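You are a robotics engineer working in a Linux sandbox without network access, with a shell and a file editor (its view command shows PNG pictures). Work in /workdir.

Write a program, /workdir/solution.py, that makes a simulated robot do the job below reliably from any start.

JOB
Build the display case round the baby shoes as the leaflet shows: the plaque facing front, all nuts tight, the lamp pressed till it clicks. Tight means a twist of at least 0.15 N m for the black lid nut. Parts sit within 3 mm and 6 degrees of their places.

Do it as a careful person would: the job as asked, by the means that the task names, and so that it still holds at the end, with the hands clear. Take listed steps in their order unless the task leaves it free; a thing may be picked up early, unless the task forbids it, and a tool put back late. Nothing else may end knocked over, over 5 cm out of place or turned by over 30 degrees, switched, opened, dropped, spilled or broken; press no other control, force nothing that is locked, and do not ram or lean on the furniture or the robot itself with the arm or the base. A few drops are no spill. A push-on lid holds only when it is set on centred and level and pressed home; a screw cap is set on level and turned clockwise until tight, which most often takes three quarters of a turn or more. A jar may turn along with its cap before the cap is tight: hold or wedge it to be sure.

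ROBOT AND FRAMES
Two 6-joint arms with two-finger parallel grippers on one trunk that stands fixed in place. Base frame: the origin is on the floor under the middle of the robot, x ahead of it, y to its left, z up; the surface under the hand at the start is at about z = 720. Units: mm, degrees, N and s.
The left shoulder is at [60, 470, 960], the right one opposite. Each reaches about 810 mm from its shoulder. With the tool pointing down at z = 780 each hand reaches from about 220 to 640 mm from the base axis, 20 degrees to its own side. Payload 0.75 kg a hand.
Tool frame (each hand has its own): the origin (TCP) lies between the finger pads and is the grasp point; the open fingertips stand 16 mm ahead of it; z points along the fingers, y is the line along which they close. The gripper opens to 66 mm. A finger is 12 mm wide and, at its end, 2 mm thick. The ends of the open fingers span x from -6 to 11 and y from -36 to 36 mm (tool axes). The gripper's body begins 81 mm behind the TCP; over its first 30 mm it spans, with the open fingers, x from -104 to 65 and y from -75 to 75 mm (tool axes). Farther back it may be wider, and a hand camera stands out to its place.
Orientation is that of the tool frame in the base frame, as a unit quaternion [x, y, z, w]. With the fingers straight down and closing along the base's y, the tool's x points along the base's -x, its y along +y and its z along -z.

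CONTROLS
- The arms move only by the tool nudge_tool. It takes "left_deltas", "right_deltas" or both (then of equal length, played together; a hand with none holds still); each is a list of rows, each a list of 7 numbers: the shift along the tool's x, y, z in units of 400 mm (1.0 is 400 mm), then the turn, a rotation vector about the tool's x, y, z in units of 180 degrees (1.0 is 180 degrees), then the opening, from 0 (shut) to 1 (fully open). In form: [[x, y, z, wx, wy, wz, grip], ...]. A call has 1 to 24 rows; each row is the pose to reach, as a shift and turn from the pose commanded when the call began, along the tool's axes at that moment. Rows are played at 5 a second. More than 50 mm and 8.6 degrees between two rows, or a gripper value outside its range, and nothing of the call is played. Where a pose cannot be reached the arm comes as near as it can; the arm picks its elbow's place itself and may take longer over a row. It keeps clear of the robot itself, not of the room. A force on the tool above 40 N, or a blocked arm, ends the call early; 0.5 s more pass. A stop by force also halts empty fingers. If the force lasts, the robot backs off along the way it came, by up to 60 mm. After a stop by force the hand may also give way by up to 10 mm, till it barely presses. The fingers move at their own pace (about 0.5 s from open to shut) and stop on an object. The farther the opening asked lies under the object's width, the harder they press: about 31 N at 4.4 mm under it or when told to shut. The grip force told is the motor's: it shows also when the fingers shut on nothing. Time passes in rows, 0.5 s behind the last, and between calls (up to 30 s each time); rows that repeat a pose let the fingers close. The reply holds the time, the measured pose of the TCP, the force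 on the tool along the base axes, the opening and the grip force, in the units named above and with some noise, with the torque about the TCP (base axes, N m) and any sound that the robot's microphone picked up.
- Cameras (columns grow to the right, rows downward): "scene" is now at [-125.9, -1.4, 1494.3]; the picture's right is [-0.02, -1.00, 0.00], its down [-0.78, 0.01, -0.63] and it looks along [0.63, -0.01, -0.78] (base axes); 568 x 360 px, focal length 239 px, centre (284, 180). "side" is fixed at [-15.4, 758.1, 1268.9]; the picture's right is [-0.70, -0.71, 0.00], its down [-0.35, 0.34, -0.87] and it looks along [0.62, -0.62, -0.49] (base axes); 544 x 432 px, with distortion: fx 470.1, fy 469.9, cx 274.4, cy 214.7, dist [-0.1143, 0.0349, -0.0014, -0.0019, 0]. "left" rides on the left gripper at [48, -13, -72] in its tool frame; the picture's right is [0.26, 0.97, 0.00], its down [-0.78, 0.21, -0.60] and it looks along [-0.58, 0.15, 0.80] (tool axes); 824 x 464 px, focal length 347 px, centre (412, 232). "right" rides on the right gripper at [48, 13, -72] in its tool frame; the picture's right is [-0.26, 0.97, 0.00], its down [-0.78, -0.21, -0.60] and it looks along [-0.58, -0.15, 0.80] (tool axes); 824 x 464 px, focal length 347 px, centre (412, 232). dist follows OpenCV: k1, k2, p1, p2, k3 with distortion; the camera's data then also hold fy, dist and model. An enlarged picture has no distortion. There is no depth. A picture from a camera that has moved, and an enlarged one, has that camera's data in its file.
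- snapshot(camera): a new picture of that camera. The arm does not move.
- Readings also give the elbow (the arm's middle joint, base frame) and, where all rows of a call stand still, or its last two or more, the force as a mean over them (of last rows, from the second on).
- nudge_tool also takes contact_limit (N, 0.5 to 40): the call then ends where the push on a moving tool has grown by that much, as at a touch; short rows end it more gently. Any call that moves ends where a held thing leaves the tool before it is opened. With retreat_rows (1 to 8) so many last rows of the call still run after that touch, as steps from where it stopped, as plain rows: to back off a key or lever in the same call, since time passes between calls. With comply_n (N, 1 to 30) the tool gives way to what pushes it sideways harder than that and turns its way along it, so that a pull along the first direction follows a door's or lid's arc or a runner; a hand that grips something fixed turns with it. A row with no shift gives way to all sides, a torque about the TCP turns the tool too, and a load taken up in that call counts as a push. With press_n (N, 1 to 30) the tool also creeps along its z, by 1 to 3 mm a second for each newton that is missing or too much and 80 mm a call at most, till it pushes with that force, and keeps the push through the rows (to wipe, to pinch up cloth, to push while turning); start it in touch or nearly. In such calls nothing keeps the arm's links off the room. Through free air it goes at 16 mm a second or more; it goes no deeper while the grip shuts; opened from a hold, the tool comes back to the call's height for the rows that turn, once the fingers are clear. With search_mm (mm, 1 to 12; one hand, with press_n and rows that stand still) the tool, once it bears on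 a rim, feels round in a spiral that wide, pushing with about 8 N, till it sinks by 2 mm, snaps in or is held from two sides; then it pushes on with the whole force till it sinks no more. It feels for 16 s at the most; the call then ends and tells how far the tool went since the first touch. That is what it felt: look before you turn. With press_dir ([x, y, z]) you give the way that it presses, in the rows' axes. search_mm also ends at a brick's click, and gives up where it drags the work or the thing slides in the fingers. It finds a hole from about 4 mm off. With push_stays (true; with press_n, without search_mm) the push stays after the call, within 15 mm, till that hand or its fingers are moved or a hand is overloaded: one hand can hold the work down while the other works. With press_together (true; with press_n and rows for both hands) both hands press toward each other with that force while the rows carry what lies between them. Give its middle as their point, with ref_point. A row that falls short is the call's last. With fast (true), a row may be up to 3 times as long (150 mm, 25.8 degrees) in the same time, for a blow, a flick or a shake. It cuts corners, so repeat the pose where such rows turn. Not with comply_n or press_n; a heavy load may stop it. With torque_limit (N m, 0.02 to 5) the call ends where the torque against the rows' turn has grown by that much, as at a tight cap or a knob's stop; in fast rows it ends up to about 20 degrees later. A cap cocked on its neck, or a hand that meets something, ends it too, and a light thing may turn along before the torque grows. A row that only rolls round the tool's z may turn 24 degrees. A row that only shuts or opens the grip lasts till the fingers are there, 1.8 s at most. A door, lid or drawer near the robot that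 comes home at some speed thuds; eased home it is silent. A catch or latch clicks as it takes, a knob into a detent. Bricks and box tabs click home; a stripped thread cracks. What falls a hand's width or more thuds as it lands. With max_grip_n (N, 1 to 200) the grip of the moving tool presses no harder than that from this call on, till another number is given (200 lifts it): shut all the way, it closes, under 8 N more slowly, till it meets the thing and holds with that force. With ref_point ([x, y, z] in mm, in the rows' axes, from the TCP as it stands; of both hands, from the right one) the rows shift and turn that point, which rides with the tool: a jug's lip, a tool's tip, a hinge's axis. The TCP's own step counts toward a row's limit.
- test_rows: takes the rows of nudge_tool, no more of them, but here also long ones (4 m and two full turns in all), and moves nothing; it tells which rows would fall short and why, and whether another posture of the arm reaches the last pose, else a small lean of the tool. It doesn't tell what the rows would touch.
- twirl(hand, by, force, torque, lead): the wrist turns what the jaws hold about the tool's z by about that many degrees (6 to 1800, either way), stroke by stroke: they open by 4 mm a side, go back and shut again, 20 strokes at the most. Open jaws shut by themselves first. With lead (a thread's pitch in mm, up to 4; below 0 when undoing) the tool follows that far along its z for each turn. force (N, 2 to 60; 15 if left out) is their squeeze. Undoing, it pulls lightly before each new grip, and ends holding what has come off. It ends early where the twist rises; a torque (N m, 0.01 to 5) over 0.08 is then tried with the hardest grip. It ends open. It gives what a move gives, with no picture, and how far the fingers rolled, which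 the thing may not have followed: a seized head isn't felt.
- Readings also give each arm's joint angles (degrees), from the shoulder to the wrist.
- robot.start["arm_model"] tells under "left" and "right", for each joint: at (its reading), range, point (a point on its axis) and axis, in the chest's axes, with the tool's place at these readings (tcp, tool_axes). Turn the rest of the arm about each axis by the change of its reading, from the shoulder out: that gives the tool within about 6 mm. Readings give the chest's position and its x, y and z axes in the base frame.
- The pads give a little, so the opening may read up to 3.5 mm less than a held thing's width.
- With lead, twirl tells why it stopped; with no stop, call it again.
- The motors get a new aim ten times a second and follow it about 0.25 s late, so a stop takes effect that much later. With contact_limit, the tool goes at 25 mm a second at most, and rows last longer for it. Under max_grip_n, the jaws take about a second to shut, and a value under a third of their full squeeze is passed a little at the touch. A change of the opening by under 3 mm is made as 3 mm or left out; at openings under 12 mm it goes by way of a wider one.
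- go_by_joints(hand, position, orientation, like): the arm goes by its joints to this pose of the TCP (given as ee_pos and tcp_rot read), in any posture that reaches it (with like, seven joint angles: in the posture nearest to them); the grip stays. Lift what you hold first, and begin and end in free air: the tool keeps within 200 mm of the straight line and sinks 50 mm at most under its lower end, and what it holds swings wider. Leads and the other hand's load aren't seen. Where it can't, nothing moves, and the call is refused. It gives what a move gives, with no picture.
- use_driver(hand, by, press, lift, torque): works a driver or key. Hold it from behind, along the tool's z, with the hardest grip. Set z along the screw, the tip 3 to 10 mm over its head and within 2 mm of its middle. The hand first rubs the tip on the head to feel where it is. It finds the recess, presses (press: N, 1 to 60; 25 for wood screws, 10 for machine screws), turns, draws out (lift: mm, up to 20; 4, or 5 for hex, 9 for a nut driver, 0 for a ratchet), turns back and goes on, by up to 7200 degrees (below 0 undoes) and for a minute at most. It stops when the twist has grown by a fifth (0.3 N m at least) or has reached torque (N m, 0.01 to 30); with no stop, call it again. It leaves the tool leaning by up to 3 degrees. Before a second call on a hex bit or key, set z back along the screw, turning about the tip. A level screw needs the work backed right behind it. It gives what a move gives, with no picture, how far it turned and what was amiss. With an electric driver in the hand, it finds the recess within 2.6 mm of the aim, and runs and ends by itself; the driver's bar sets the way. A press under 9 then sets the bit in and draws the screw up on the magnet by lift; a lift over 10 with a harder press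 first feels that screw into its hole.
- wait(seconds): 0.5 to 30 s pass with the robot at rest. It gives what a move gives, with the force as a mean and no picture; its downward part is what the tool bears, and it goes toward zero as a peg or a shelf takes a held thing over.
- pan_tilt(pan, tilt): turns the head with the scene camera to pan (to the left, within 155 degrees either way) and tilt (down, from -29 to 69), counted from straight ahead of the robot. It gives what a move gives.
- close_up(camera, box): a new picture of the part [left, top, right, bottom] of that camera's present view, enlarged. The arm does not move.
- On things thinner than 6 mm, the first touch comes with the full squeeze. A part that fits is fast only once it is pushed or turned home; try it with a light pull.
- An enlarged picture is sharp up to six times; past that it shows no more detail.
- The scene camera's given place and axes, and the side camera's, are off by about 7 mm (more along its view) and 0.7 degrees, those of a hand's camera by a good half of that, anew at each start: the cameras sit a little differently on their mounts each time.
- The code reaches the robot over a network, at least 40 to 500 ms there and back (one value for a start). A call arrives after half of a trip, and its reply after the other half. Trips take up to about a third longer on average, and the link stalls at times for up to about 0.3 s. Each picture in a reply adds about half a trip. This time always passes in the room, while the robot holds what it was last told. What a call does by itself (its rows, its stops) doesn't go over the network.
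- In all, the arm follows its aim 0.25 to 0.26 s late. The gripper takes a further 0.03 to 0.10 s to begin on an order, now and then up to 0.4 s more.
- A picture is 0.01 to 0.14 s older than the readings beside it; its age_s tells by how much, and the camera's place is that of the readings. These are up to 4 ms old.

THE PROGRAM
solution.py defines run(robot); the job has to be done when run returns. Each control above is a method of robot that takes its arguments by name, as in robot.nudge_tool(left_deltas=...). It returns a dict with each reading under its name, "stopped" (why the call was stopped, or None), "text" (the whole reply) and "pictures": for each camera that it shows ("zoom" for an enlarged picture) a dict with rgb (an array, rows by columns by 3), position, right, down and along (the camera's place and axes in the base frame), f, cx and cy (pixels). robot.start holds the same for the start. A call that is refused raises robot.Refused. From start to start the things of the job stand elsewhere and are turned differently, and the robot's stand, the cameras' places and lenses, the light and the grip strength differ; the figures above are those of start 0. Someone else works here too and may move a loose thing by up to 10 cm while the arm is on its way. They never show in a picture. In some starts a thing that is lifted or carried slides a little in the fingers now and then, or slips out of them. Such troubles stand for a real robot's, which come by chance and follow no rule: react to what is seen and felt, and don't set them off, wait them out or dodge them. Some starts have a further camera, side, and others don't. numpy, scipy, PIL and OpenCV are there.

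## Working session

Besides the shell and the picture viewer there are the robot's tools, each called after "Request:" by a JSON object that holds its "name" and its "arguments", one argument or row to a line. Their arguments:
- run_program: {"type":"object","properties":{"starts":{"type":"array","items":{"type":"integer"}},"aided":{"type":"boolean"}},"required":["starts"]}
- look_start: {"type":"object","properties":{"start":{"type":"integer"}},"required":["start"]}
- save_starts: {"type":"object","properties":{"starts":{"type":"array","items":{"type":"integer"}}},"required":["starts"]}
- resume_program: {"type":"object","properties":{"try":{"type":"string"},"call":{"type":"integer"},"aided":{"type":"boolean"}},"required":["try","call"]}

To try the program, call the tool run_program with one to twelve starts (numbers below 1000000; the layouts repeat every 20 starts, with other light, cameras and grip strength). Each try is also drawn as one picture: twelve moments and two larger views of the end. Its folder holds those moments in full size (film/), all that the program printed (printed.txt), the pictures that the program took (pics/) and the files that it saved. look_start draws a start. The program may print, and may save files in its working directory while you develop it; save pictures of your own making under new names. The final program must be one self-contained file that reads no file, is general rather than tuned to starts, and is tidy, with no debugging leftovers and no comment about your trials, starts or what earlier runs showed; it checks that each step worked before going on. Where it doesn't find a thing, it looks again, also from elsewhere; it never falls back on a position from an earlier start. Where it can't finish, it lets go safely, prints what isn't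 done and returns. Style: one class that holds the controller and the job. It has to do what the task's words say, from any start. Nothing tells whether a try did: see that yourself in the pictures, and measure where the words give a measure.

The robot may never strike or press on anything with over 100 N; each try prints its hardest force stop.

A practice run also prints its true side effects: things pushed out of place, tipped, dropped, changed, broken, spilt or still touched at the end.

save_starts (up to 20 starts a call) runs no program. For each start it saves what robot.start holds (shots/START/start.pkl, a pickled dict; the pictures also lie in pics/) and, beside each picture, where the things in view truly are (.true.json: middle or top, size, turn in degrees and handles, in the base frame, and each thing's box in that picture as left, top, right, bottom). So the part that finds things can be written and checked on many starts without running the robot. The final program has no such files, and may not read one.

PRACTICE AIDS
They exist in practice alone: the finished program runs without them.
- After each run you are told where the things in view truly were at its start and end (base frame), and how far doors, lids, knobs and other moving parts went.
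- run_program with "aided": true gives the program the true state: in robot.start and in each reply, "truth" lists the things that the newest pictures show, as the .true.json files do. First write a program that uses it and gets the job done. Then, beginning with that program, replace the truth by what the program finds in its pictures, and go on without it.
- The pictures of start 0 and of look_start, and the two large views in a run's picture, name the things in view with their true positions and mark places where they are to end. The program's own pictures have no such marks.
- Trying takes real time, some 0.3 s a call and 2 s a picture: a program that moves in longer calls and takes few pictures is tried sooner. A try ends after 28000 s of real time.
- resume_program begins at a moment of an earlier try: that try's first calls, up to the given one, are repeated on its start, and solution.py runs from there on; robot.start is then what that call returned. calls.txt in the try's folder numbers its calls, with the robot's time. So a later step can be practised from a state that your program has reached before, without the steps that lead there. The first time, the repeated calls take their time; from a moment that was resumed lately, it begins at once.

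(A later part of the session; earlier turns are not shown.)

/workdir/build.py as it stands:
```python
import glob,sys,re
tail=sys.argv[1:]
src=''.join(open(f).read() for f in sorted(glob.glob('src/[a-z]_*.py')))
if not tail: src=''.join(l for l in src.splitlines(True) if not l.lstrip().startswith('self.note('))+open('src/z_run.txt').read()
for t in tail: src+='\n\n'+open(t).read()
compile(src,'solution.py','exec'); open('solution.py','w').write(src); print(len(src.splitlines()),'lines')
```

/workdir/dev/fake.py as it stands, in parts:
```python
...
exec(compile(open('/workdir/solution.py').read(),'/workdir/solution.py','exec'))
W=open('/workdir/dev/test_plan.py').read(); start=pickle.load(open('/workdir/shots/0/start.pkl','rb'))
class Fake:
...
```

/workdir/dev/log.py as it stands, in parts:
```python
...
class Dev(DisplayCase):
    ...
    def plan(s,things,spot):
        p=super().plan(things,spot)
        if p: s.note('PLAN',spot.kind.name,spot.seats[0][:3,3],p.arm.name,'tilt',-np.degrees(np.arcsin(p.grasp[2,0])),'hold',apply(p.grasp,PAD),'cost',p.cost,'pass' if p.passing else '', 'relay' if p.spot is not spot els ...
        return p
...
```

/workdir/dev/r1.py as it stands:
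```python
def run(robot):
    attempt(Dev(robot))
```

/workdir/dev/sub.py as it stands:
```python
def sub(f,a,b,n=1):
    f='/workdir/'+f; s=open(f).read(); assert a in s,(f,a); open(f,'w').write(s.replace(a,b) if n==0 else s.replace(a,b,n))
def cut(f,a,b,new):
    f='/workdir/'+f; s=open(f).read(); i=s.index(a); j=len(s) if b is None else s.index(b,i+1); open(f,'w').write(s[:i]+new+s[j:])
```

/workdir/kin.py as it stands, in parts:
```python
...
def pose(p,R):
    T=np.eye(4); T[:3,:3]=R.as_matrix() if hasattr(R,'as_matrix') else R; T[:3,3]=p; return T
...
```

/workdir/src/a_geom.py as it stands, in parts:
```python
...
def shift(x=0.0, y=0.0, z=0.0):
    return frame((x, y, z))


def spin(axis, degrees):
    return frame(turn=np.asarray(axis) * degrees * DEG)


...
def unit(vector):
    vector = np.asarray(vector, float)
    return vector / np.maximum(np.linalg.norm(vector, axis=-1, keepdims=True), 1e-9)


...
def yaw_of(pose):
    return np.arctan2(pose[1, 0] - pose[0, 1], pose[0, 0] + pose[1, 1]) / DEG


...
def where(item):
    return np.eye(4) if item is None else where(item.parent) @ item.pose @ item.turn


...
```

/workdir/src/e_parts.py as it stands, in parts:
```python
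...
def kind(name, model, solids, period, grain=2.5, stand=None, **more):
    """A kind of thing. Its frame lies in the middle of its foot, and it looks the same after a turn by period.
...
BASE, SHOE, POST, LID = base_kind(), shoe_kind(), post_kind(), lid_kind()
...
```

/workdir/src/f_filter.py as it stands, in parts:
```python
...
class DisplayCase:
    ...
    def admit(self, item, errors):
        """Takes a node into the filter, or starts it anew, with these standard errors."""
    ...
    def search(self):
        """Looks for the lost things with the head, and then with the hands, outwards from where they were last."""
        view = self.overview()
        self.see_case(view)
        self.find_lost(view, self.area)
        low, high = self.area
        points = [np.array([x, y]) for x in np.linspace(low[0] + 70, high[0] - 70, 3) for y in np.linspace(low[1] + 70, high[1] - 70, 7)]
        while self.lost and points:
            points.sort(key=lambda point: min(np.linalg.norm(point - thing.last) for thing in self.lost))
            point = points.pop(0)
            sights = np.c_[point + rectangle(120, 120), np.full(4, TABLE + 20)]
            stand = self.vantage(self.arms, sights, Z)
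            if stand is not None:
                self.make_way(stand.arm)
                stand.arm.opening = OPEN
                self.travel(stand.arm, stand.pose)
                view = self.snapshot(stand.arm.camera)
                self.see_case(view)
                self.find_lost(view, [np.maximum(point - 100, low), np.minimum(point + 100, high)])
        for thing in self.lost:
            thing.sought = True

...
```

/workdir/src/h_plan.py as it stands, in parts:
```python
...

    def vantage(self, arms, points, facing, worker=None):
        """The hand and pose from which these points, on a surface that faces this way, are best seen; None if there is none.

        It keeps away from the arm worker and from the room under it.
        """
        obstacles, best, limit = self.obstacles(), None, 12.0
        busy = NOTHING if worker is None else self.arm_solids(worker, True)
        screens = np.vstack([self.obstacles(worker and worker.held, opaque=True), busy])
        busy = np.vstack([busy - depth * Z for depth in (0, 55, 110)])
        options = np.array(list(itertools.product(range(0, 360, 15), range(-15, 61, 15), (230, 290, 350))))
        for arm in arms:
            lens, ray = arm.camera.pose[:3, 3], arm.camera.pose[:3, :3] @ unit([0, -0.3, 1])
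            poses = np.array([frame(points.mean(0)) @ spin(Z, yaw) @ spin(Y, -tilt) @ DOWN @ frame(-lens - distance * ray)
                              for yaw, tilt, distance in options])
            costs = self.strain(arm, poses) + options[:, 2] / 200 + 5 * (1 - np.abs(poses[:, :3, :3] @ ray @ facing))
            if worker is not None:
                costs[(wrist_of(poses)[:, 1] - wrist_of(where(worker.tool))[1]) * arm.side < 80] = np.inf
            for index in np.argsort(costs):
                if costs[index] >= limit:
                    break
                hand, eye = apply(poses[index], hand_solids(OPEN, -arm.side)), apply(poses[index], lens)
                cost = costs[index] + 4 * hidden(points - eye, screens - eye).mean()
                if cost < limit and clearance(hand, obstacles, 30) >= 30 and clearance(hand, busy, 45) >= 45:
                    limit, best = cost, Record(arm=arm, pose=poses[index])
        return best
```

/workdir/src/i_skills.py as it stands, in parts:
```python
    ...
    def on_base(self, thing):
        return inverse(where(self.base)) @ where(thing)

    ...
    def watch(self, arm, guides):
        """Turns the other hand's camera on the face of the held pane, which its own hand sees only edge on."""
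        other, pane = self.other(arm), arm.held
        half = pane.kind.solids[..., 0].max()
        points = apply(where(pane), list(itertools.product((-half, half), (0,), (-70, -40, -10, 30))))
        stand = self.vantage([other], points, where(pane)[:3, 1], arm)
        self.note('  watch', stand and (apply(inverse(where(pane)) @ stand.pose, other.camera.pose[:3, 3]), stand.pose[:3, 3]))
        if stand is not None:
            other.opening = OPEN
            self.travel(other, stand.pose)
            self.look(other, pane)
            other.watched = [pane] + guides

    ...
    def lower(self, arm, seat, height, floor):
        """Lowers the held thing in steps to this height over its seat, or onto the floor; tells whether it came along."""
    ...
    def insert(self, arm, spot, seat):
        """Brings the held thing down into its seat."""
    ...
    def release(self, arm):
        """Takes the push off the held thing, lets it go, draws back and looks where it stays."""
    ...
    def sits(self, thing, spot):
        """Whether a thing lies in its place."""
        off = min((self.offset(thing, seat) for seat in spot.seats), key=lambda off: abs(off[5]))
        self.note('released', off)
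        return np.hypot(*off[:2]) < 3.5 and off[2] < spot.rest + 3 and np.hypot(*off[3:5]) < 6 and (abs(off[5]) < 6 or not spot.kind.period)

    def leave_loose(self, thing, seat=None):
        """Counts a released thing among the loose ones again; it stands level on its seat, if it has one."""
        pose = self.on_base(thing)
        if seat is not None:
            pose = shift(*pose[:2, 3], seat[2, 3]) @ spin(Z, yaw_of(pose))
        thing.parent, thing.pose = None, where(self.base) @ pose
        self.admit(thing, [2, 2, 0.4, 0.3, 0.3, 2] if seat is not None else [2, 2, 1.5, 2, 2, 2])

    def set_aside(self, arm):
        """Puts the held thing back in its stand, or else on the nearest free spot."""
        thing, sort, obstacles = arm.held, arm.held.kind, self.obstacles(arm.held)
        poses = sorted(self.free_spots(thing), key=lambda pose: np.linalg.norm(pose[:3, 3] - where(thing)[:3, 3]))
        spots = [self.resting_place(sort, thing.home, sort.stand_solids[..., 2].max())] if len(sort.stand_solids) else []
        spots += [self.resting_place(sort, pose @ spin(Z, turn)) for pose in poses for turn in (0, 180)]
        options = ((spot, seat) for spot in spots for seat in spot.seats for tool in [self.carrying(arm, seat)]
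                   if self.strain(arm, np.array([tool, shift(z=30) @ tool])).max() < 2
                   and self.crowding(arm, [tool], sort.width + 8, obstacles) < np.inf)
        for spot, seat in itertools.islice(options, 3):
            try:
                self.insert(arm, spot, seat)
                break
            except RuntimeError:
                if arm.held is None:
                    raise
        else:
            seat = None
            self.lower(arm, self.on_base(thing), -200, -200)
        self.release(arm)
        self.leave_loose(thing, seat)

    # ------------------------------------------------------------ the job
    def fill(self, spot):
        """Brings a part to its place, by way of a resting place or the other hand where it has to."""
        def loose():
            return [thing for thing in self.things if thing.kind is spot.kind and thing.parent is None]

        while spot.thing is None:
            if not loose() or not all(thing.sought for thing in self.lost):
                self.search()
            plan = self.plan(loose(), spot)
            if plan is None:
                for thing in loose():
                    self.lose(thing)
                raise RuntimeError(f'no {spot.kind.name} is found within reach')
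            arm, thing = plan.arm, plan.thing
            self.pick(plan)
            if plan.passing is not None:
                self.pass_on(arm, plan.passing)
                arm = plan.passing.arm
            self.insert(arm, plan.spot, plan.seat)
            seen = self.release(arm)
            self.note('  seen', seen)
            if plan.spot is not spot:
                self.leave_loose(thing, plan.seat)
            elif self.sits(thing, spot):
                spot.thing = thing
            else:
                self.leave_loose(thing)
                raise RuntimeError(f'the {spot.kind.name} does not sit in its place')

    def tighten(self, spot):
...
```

```bash
cd /workdir && grep -E "PLAN nut|SETB|released|FAIL" /tmp/fake/log.txt | tail -22| cut -c1-150; python3 - <<'E'
import sys; sys.path.insert(0,'/workdir/dev')
from sub import *
sub('src/h_plan.py','''    def vantage(self, arms, points, facing, worker=None):
        """The hand and pose from which these points, on a surface that faces this way, are best seen; None if there is none.
''','''    def vantage(self, arms, points, sides, worker=None):
        """The hand and pose from which these points are best seen, as nearly as may be from one of these sides, or None.
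''')
sub('src/h_plan.py',"5 * (1 - np.abs(poses[:, :3, :3] @ ray @ facing))","6 * (1 + np.min(poses[:, :3, :3] @ ray @ unit(sides).T, 1))")
sub('src/i_skills.py',"self.vantage([other], points, where(pane)[:3, 1], arm)","self.vantage([other], points, [side * where(pane)[:3, 1] + Z / 2 for side in (1, -1)], arm)")
sub('src/f_filter.py',"self.vantage(self.arms, sights, Z)","self.vantage(self.arms, sights, [Z])")
E
```

```text
[238 t281] released [ 0.3  0.3 -1.9  0.1 -0.1  0. ]
[277 t332] released [-0.1  0.1 -1.9  0.1  0.   0. ]
[341 t374] released [-0.1 -0.5 -3.3 -0.1  0.1 -0. ]
[407 t424] released [-0.1 -0.4 -3.9 -0.1  0.1 -0. ]
[474 t477] released [ 0.3  0.4 -2.1  0.  -0.1  0. ]
[540 t527] released [ 0.2 -0.2 -2.4 -0.   0.  -0. ]
[550 t541] SETBACK the fingers do not get round the lid
[578 t573] released [ 0.1 -1.1  0.9 -0.3 -0.1  0.1]
[578 t573] SETBACK no nut is found within reach
[587 t579] SETBACK no nut is found within reach
[594 t579] SETBACK no nut is found within reach
[601 t579] SETBACK no nut is found within reach
[608 t579] SETBACK no nut is found within reach
[615 t579] SETBACK no nut is found within reach
[615 t579] FAIL no nut is found within reach
[622 t579] PLAN nut [ 70.  105.   81.5] left tilt -10.0 hold [0.  0.  8.5] cost 2.5  
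[647 t604] released [ 0.5 -0.5  2.2 -0.1 -0.1  0. ]
[681 t667] PLAN nut [ -70.  -105.    81.5] right tilt 0.0 hold [0.  0.  7.5] cost 2.62  
[710 t704] released [ 0.8  1.   3.4  0.2 -0.2  0. ]
[744 t767] PLAN nut [-70.  105.   81.5] left tilt 0.0 hold [0.  0.  7.5] cost 2.12  
[774 t802] released [ 0.4 -0.8  3.4 -0.2 -0.1 -0. ]
[836 t902] released [ 0.7  0.7  1.1  0.1 -0.1  0. ]
```

```bash
cd /workdir && python3 - <<'E'
import sys; sys.path.insert(0,'/workdir/dev')
from sub import *
cut('src/i_skills.py',"    def leave_loose(","    def set_aside",
'''    def level(self, thing, seat):
        """Takes a released thing to lie flat at the height of this seat."""
        thing.pose = shift(*thing.pose[:2, 3], seat[2, 3]) @ spin(Z, yaw_of(thing.pose))
        self.admit(thing, [1, 1, 0.3, 0.2, 0.2, 1])

    def leave_loose(self, thing):
        thing.parent, thing.pose = None, where(thing)
        self.admit(thing, [1.5, 1.5, 0.7, 0.7, 0.7, 2])

''')
sub('src/i_skills.py',"""            if plan.spot is not spot:
                self.leave_loose(thing, plan.seat)
            elif self.sits(thing, spot):
                spot.thing = thing
            else:
                self.leave_loose(thing)
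                raise RuntimeError(f'the {spot.kind.name} does not sit in its place')
""","""            if plan.spot is spot and not self.sits(thing, spot):
                self.leave_loose(thing)
                raise RuntimeError(f'the {spot.kind.name} does not sit in its place')
            if plan.spot is not spot or spot.kind is LID:
                self.level(thing, plan.seat)
            if plan.spot is spot:
                spot.thing = thing
            else:
                self.leave_loose(thing)
""")
sub('src/i_skills.py',"""            seat = None
            self.lower(arm, self.on_base(thing), -200, -200)
        self.release(arm)
        self.leave_loose(thing, seat)
""","""            self.lower(arm, self.on_base(thing), -200, -200)
        self.release(arm)
        self.leave_loose(thing)
""")
E
python3 build.py dev/log.py dev/r1.py && for a in "-150 -200"; do python3 dev/fake.py $a 1 | tail -4; grep -E "watch" /tmp/fake/log.txt | cut -c1-200; done
```

```text
1808 lines
[866 t1028] END cpu 15.95
Setback: the fingers do not get round the lid.
The display case is built.
[292 t348]   watch (array([-107.5, -238.7,  102.2]), array([260.5, -24.6, 925.2]))
[357 t395]   watch (array([  20.1, -224.9,   21.2]), array([342.1, 143.1, 866. ]))
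[424 t448]   watch (array([  25.5, -260. ,  103.4]), array([336.8, -30.2, 927.9]))
[489 t496]   watch (array([-107.9, -238.2,  102.8]), array([121.4, -23.9, 927.8]))
```

```bash
cd /workdir && ls && wc -l src/*
```

```text
E.pkl
build.py
dev
dev.py
exp_common.py
kin.py
lib.py
m0.py
mont.py
old
pics
runs
shots
solution.py
src
src_old1
src_old2
start0
t1.py
t10.py
t11.py
t12.py
t13.py
t14.py
t15.py
t16.py
t17.py
t18.py
t19.py
t2.py
t3.py
t4.py
t5.py
t6.py
t7.py
t8.py
t9.py
v1.py
v2.py
v3.py
v4.py
x.py
x2.py
  144 src/a_geom.py
  191 src/b_edges.py
   77 src/c_arm.py
   82 src/d_views.py
  152 src/e_parts.py
  318 src/f_filter.py
  165 src/g_motion.py
  176 src/h_plan.py
  424 src/i_skills.py
    4 src/z_run.txt
 1733 total
```

```bash
cd /workdir && cat src/i_skills.py
```

```text
    # ------------------------------------------------------------ taking things

    def calibrate(self, arm):
        """Measures the camera against the fingers, and the arm against the base."""
        fingers = node(arm.tool, shift(), kind=kind('fingers', finger_edges(OPEN), [NOTHING], 360))
        toward = unit(np.r_[where(self.base)[:2, 3] - arm.shoulder[:2], 0])
        heading, seen = np.arctan2(toward[1], toward[0]) / DEG, 0
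        self.make_way(arm)
        for back, height, yaw, tilt, arm.opening in ((170, 190, 0, 0, OPEN), (90, 150, 50, -5, 40), (20, 170, 150, -25, 24),
                                                     (110, 150, -55, 10, OPEN)):
            turn = spin(Z, heading + yaw * arm.side) @ spin(Y, -tilt) @ DOWN
            self.travel(arm, frame(where(self.base)[:3, 3] - back * toward + height * Z) @ turn)
            view = self.snapshot(arm.camera)
            self.observe(view, fingers, model=finger_edges(arm.gap))
            seen += self.see_case(view)
        if seen < 2:
            raise RuntimeError(f'the {arm.name} hand does not see the base')

    def settle(self, arm, goal):
        for tolerance in (1.2, 2.5, 3.5):
            if np.linalg.norm(self.miss(arm, goal)[:3]) > tolerance:
                self.follow(arm, [goal])

    def reach_for(self, arm, thing, grasp, opening, distances):
        """Brings the open fingers round a thing, looking at it from these distances on the way; tells whether it was there."""
        def goal(distance):
            return self.within_reach(arm, self.leaned(arm, where(thing) @ grasp) @ shift(z=-distance))

        arm.opening = OPEN if thing.parent is None else opening
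        self.travel(arm, goal(distances[0]))
        for distance in distances[1:] + (7,):
            if not self.look(arm, thing)[0] and thing.parent is None:
                return False
            arm.opening = opening
            self.move(arm, goal(distance), pace=16)
        self.move(arm, goal(0), pace=8)
        self.settle(arm, goal(0))
        if np.linalg.norm(self.miss(arm, goal(0))[:3]) > 4.5:
            arm.shunned.append(goal(0))
            raise RuntimeError(f'the fingers do not get round the {thing.kind.name}')
        return True

    def squeeze(self, arm, sort):
        self.set_opening(arm, 0)
        if not least_gap(sort) < arm.gap < sort.width * 1.45 + 3:
            arm.shunned.append(where(arm.tool))
            raise RuntimeError(f'the fingers missed the {sort.name}')

    def close_on(self, arm, thing, grasp):
        """Shuts the fingers on a thing, which they draw to their middle."""
        self.squeeze(arm, thing.kind)
        off = step_between(shift(), frame(-PAD) @ inverse(where(arm.tool)) @ where(thing) @ grasp @ frame(PAD))
        self.note('  closed off', off, 'gap', arm.gap, 'force', arm.reply[arm.name + '_grip_force'])
        thing.parent, thing.pose, arm.held = arm.grip, frame(-PAD) @ inverse(grasp), thing
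        arm.grip.pose = nudged(frame(PAD), off * [1, 0, 1, 0, 1, 0])
        self.admit(thing, np.zeros(6))
        self.admit(arm.grip, [1.0, 0.4, 1.0, 1.0, 2.0, 1.0 if thing.kind.period else 0.1])

    def pick(self, plan):
        arm, thing = plan.arm, plan.thing
        above = thing.kind.height - plan.grasp[2, 3] + 28
        self.make_way(arm)
        if not self.reach_for(arm, thing, plan.grasp, plan.opening, (above + 45, above)):
            arm.shunned.append(where(thing) @ plan.grasp)
            self.mirages.append((thing.kind.name, where(thing)[:3, 3]))
            self.lose(thing)
            raise RuntimeError(f'the {thing.kind.name} is not where it was')
        thing.home = where(thing)
        self.close_on(arm, thing, plan.grasp)
        self.move(arm, self.within_reach(arm, shift(z=35) @ where(arm.tool)), pace=10)
        self.look(arm, thing)

    def withdraw(self, arm, distance):
        """Opens the fingers where they press on something, and draws them back."""
        if arm.opening < arm.gap - 1.5:
            self.set_opening(arm, arm.gap + 10)
        self.move(arm, self.within_reach(arm, where(arm.tool) @ shift(z=-distance)), pace=16, learn=False)

    def pass_on(self, giver, passing):
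        taker, thing = passing.arm, giver.held
        self.travel(giver, passing.meeting @ self.in_hand(giver))
        self.look(giver, thing)
        self.reach_for(taker, thing, passing.grasp, min(thing.kind.width + 20, OPEN), (60, 35))
        self.close_on(taker, thing, passing.grasp)
        giver.held = None
        self.set_opening(giver, min(thing.kind.width + 20, OPEN))
        self.withdraw(giver, 60)
        self.make_way(taker)
        self.look(taker, thing)

    # ------------------------------------------------------------ putting things in

    def in_hand(self, arm):
        """The tool's pose in the frame of the thing that it holds."""
        return inverse(arm.grip.pose @ arm.held.pose)

    def carrying(self, arm, pose):
        """The tool's pose when the thing that it holds has this pose in the base's frame."""
        return where(self.base) @ pose @ self.in_hand(arm)

    def on_base(self, thing):
        return inverse(where(self.base)) @ where(thing)

    def offset(self, thing, seat):
        """The step from a seat to where the thing's middle is, in the base's axes."""
        middle = frame(seat[:3, 3] + thing.kind.height / 2 * Z)
        return step_between(middle, self.on_base(thing) @ inverse(seat) @ middle)

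    def guided(self, spot, seat):
        """The seat, moved as far as the parts that form its opening lie off their own."""
        if not spot.guides:
            return seat
        level = seat[2, 3] + spot.depth
        meant = np.array([np.r_[guide.seats[0, :2, 3], level] for guide in spot.guides])
        found = np.array([apply(self.on_base(guide.thing), Z * (level - guide.seats[0, 2, 3])) for guide in spot.guides])
        turn = np.cross(unit(meant[0] - meant[-1]), unit(found[0] - found[-1]))[2]
        return shift(*(found - meant).mean(0)[:2]) @ seat @ frame(turn=Z * turn)

    def touched(self, arm):
        """Allows for what may have given way at a touch."""
        self.loosen(self.base, [0.3, 0.3, 0, 0, 0, 0.15])
        self.loosen(arm.grip, [0.15, 0, 0.15, 0.1, 1.8 if arm.held.kind.pane else 0.6, 0.1])
        for guide in self.other(arm).watched[1:]:
            self.loosen(guide, [0.1, 0.1, 0.1, 0.15, 0.15, 0.6])

    def watch(self, arm, guides):
        """Turns the other hand's camera on the face of the held pane, which its own hand sees only edge on."""
        other, pane = self.other(arm), arm.held
        half = pane.kind.solids[..., 0].max()
        points = apply(where(pane), list(itertools.product((-half, half), (0,), (-70, -40, -10, 30))))
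        stand = self.vantage([other], points, [side * where(pane)[:3, 1] + Z / 2 for side in (1, -1)], arm)
        self.note('  watch', stand and (apply(inverse(where(pane)) @ stand.pose, other.camera.pose[:3, 3]), stand.pose[:3, 3]))
        if stand is not None:
            other.opening = OPEN
            self.travel(other, stand.pose)
            self.look(other, pane)
            other.watched = [pane] + guides

    def feel_in(self, arm, up, down, feet, spread, pivot=(0, 0, 0)):
        """Lowers the held thing from the pose up to the pose down until its feet go in; tells whether they did.

        Each try is made where the opening most likely lies, given where the feet have met its rim so far. spread is the
        doubt about the opening, as a shift along the thing's x and y and a turn about the pivot.
        """
        thing, feet = arm.held, np.array(feet, float)
        about = up @ frame(pivot)
        draws = np.random.default_rng(0).normal(size=(300, 3)) * spread * np.repeat([1, 2], 150)[:, None]
        guesses = [about @ shift(x, y) @ spin(Z, yaw) @ inverse(about) for x, y, yaw in np.vstack([np.zeros(3), draws])]
        openings = np.array([apply(guess @ down, feet)[:, :2] for guess in guesses])
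        near = np.exp(-np.linalg.norm(openings[:, None] - openings, axis=3).max(2) ** 2 / thing.kind.play ** 2 / 2)
        odds, sunk = np.ones(len(guesses)), apply(down, feet)[:, 2].mean() + 2.6
        for attempt in range(12):
            aside = guesses[(near @ odds).argmax() if attempt else 0]
            self.follow(arm, [self.carrying(arm, shift(z=2.5) @ aside @ up)], learn=attempt == 0)
            self.follow(arm, [self.carrying(arm, aside @ up)])
            self.follow(arm, self.line(self.carrying(arm, aside @ up), self.carrying(arm, aside @ down), 3), learn=False)
            self.touched(arm)
            if thing.kind.pane or attempt % 4 == 3:
                self.study(arm, thing)
            landed = apply(self.on_base(thing), feet)
            self.note('  hop', attempt, 'aim', (apply(aside @ down, feet) - apply(down, feet))[0, :2], 'landed', (landed - apply(down, feet)).ravel(), 'F', arm.reply[arm.name + '_force'], 'grip', step_between(frame(PAD), arm.grip.pose))
            if landed[:, 2].mean() < sunk:
                return True
            odds *= 1 - 0.85 * np.exp(-(np.linalg.norm(openings - landed[:, :2], axis=2).max(1) / thing.kind.play) ** 4)
        return False

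    def feel_in_level(self, arm, seat, mouth):
        feet = arm.held.kind.feet
        yaw = 0.5 / np.abs(feet).max() / DEG if len(feet) > 1 else 0
        return self.feel_in(arm, shift(z=mouth + 2) @ seat, shift(z=mouth - 4.5) @ seat, feet, [0.5, 0.5, yaw])

    def feel_in_by_ends(self, arm, seat, mouth):
        """Puts one corner of a pane into its groove, holds it in there and lowers the other."""
        half = arm.held.kind.solids[..., 0].max()

        def leaning(end, along, height, rise):
            return seat @ shift(end * half + end * along, 0, mouth + height) @ spin(Y, end * rise / (2 * half) / DEG) @ shift(-end * half)

        end = min((1, -1), key=lambda end: self.strain(arm, self.carrying(arm, leaning(end, 0, 4, 10))))
        first, second = (end * half, 0, 0), (-end * half, 0, 0)
        return (self.feel_in(arm, leaning(end, -1.0, 2, 10), leaning(end, -1.0, -5, 10), [first], [0.3, 0.6, 0])
                and self.feel_in(arm, leaning(end, 1.0, -6, 8.5), leaning(end, 1.0, -6, 0), [second], [0, 0, 0.35 / half / DEG], first))

    def lower(self, arm, seat, height, floor):
        """Lowers the held thing in steps to this height over its seat, or onto the floor; tells whether it came along."""
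        thing, now = arm.held, self.offset(arm.held, seat)[2]
        for goal in np.linspace(now, height, int(np.ceil(max(now - height, 1) / 14)) + 1)[1:]:
            for push in (0, 5):
                self.move(arm, self.carrying(arm, shift(z=goal - push) @ seat), pace=6, learn=False)
                self.touched(arm)
                if thing.kind.pane or push:
                    self.study(arm, thing)
                self.note('  lower', goal - push, self.offset(thing, seat), 'F', arm.reply[arm.name + '_force'])
                if self.offset(thing, seat)[2] < max(goal + 3.5, floor + 2.5):
                    break
            else:
                return False
        return True

    def hover(self, arm, spot, seat, height):
        """Holds the thing this high over its seat and measures it there."""
        self.move(arm, self.within_reach(arm, self.carrying(arm, shift(z=height) @ seat)), pace=8)
        self.study(arm, *[guide.thing for guide in spot.guides], arm.held)

    def insert(self, arm, spot, seat):
        """Brings the held thing down into its seat."""
        thing, guides = arm.held, [guide.thing for guide in spot.guides]
        by_ends = len(guides) == 2
        if np.linalg.norm(self.offset(thing, seat)[:2]) > 10:
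            self.travel(arm, self.carrying(arm, shift(z=spot.depth + 30) @ seat))
            self.study(arm, *guides, thing)
        self.hover(arm, spot, seat, spot.depth + (16 if by_ends else 10))
        if by_ends:
            self.watch(arm, guides)
        if not spot.mouths and not self.lower(arm, seat, -2.5, 1):
            raise RuntimeError(f'something is in the way of the {thing.kind.name}')
        for mouth, height in zip(spot.mouths, [mouth + 5 for mouth in spot.mouths[1:]] + [spot.rest - 2.5]):
            for attempt in range(4):
                if attempt or by_ends or mouth < spot.depth:
                    self.hover(arm, spot, seat, mouth + 8)
                feel_in = self.feel_in_by_ends if by_ends else self.feel_in_level
                if feel_in(arm, self.guided(spot, seat), mouth) and self.lower(arm, seat, height, spot.rest):
                    break
            else:
                arm.shunned.append(where(arm.tool))
                self.move(arm, self.within_reach(arm, self.carrying(arm, shift(z=spot.depth + 15) @ seat)), pace=8)
                raise RuntimeError(f'the {thing.kind.name} does not go in')
        self.note('seated', self.offset(thing, seat))

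    def release(self, arm):
        """Takes the push off the held thing, lets it go, draws back and looks where it stays."""
        self.send(arm, [self.aim_for(arm, arm.joints, np.zeros(6))] * 2)
        thing, depth, arm.held = arm.held, arm.held.kind.height - self.in_hand(arm)[2, 3], None
        thing.parent, thing.pose = self.base, self.on_base(thing)
        self.admit(thing, [1, 1, 1, 1, 1, 1.5])
        self.withdraw(arm, depth + 36)
        self.set_opening(arm, max(arm.opening, 40))
        self.loosen(self.base, [0.5, 0.5, 0, 0, 0, 0.3])
        return self.study(arm, thing)[0]

    def sits(self, thing, spot):
        """Whether a thing lies in its place."""
        off = min((self.offset(thing, seat) for seat in spot.seats), key=lambda off: abs(off[5]))
        self.note('released', off)
        return np.hypot(*off[:2]) < 3.5 and off[2] < spot.rest + 3 and np.hypot(*off[3:5]) < 6 and (abs(off[5]) < 6 or not spot.kind.period)

    def level(self, thing, seat):
        """Takes a released thing to lie flat at the height of this seat."""
        thing.pose = shift(*thing.pose[:2, 3], seat[2, 3]) @ spin(Z, yaw_of(thing.pose))
        self.admit(thing, [1, 1, 0.3, 0.2, 0.2, 1])

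    def leave_loose(self, thing):
        thing.parent, thing.pose = None, where(thing)
        self.admit(thing, [1.5, 1.5, 0.7, 0.7, 0.7, 2])

    def set_aside(self, arm):
        """Puts the held thing back in its stand, or else on the nearest free spot."""
        thing, sort, obstacles = arm.held, arm.held.kind, self.obstacles(arm.held)
        poses = sorted(self.free_spots(thing), key=lambda pose: np.linalg.norm(pose[:3, 3] - where(thing)[:3, 3]))
        spots = [self.resting_place(sort, thing.home, sort.stand_solids[..., 2].max())] if len(sort.stand_solids) else []
        spots += [self.resting_place(sort, pose @ spin(Z, turn)) for pose in poses for turn in (0, 180)]
        options = ((spot, seat) for spot in spots for seat in spot.seats for tool in [self.carrying(arm, seat)]
                   if self.strain(arm, np.array([tool, shift(z=30) @ tool])).max() < 2
                   and self.crowding(arm, [tool], sort.width + 8, obstacles) < np.inf)
        for spot, seat in itertools.islice(options, 3):
            try:
                self.insert(arm, spot, seat)
                break
            except RuntimeError:
                if arm.held is None:
                    raise
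        else:
            self.lower(arm, self.on_base(thing), -200, -200)
        self.release(arm)
        self.leave_loose(thing)

    # ------------------------------------------------------------ the job

    def fill(self, spot):
        """Brings a part to its place, by way of a resting place or the other hand where it has to."""
        def loose():
            return [thing for thing in self.things if thing.kind is spot.kind and thing.parent is None]

        while spot.thing is None:
            if not loose() or not all(thing.sought for thing in self.lost):
                self.search()
            plan = self.plan(loose(), spot)
            if plan is None:
                for thing in loose():
                    self.lose(thing)
                raise RuntimeError(f'no {spot.kind.name} is found within reach')
            arm, thing = plan.arm, plan.thing
            self.pick(plan)
            if plan.passing is not None:
                self.pass_on(arm, plan.passing)
                arm = plan.passing.arm
            self.insert(arm, plan.spot, plan.seat)
            seen = self.release(arm)
            self.note('  seen', seen)
            if plan.spot is spot and not self.sits(thing, spot):
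                self.leave_loose(thing)
                raise RuntimeError(f'the {spot.kind.name} does not sit in its place')
            if plan.spot is not spot or spot.kind is LID:
                self.level(thing, plan.seat)
            if plan.spot is spot:
                spot.thing = thing
            else:
                self.leave_loose(thing)

    def tighten(self, spot):
        """Screws a nut down stroke by stroke, until its twist stops the hand twice at the same place."""
        nut, plan = spot.thing, self.turning_plan(spot)
        if plan is None:
            raise RuntimeError('no hand can turn the nut')
        arm, grasps, opening = plan.arm, plan.grasps, NUT.width + 12
        self.note('TURN', arm.name, 'tilt', -np.degrees(np.arcsin(np.hypot(*grasps[0][:2, 2]))), 'rows', len(grasps) - 1)
        self.make_way(arm)
        turned, stopped = 0.0, False
        while turned < 2600:
            nut.pose = shift(z=spot.rest) @ spot.seats[0]
            self.admit(nut, [0.3, 0.3, 0.7, 0.2, 0.2, 0])
            if turned == 0 or stopped:
                self.reach_for(arm, nut, grasps[0], opening, (45, 25))
            else:
                self.follow(arm, list(where(nut) @ grasps[-2::-1]))
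                self.look(arm, nut)
                self.settle(arm, where(nut) @ grasps[0])
            self.squeeze(arm, NUT)
            before = where(arm.tool)
            reply = self.follow(arm, list(where(nut) @ grasps[1:]), learn=False, torque_limit=0.27 if turned < 1800 else 0.18)
            angle = max((30 - yaw_of(where(arm.tool) @ inverse(before))) % 360 - 30, 1)
            self.note('  stroke', angle, turned, 'z', self.offset(nut, spot.seats[0]), 'gap', arm.gap, reply[arm.name + '_force'], reply[arm.name + '_torque'], reply['stopped'])
            turned, spot.rest = turned + angle, max(spot.rest - angle / 360, 0)
            self.loosen(self.base, [0.2, 0.2, 0, 0, 0, 0.15])
            self.set_opening(arm, opening)
            tight, stopped = stopped and angle < 35, 'torque' in (reply['stopped'] or '')
            if reply['stopped']:
                self.withdraw(arm, 40)
            if tight and stopped:
                return
        raise RuntimeError('the nut does not get tight')

    def press(self, spot, clicks):
        """Presses the lamp with the shut fingertips, harder each time, until more than so many clicks have been heard."""
        lamp = spot.thing
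        touches = np.array([shift(z=LAMP.height) @ spin(Z, turn) @ spin(Y, -tilt) @ DOWN @ shift(-PAD[0], 0, -16)
                            for turn in range(0, 360, 15) for tilt in range(-45, 1, 5)])
        poses = frame(where(lamp)[:3, 3]) @ touches
        costs = np.array([np.maximum(self.strain(arm, poses), self.strain(arm, shift(z=25) @ poses)) for arm in self.arms])
        side, index = np.unravel_index(np.argmin(costs + 8 * (1 + touches[:, 2, 2])), costs.shape)
        arm = self.arms[side]

        def touch(height):
            return frame(where(lamp)[:3, 3] + height * Z) @ touches[index]

        self.make_way(arm)
        arm.opening = 0
        self.travel(arm, touch(25))
        self.study(arm, lamp)
        self.move(arm, touch(4), touch(0), pace=5)
        for push in (8, 14, 20, 26, 32):
            self.send(arm, [self.aim_for(arm, self.joints_for(arm, touch(-2)), np.eye(6)[1], push)] * 3)
            self.note('  press', push, self.miss(arm, touch(0)), arm.reply[arm.name + '_force'], 'clicks', self.clicks - clicks)
            if self.clicks > clicks and push >= 20:
                break
        self.move(arm, touch(35), pace=6, learn=False)
        if self.clicks == clicks:
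            arm.shunned.append(touch(0))
            raise RuntimeError('the lamp does not click')

    def free_hands(self):
        """Draws the empty hands back, and sets down what a hand holds."""
        for arm in self.arms:
            if arm.held is None and not arm.parked:
                self.withdraw(arm, 45)
        for arm in self.arms:
            if arm.held is not None:
                self.make_way(arm)
                self.set_aside(arm)

    def persist(self, work, *arguments, tries=6):
        """Does a piece of work, and begins it again after a setback."""
        for attempt in range(tries):
            try:
                if attempt:
                    self.free_hands()
                return work(*arguments)
            except (RuntimeError, self.robot.Refused) as error:
                setback = error
                print(f'Setback: {setback}.')
                self.note('SETBACK', setback)
        raise RuntimeError(setback)

    def complete(self, spot):
        clicks = self.clicks
        self.persist(self.fill, spot)
        if spot.kind is NUT:
            self.persist(self.tighten, spot)
        if spot.kind is LAMP:
            self.persist(self.press, spot, clicks)
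        spot.done = True

    def stand_clear(self):
        self.free_hands()
        for arm in self.arms:
            self.park(arm)

    def build(self):
        spots = [spot for step in self.steps for spot in step]
        try:
            self.survey()
            for arm in self.arms:
                self.persist(self.calibrate, arm, tries=2)
            for spot in spots:
                self.complete(spot)
        except (RuntimeError, self.robot.Refused) as error:
            print(f'Giving up: {error}.')
        try:
            self.persist(self.stand_clear, tries=3)
        except RuntimeError:
            print('The hands could not be drawn clear.')
        undone = [spot.kind.name for spot in spots if not spot.done]
        print('Not done: ' + ', '.join(undone) + '.' if undone else 'The display case is built.')
```

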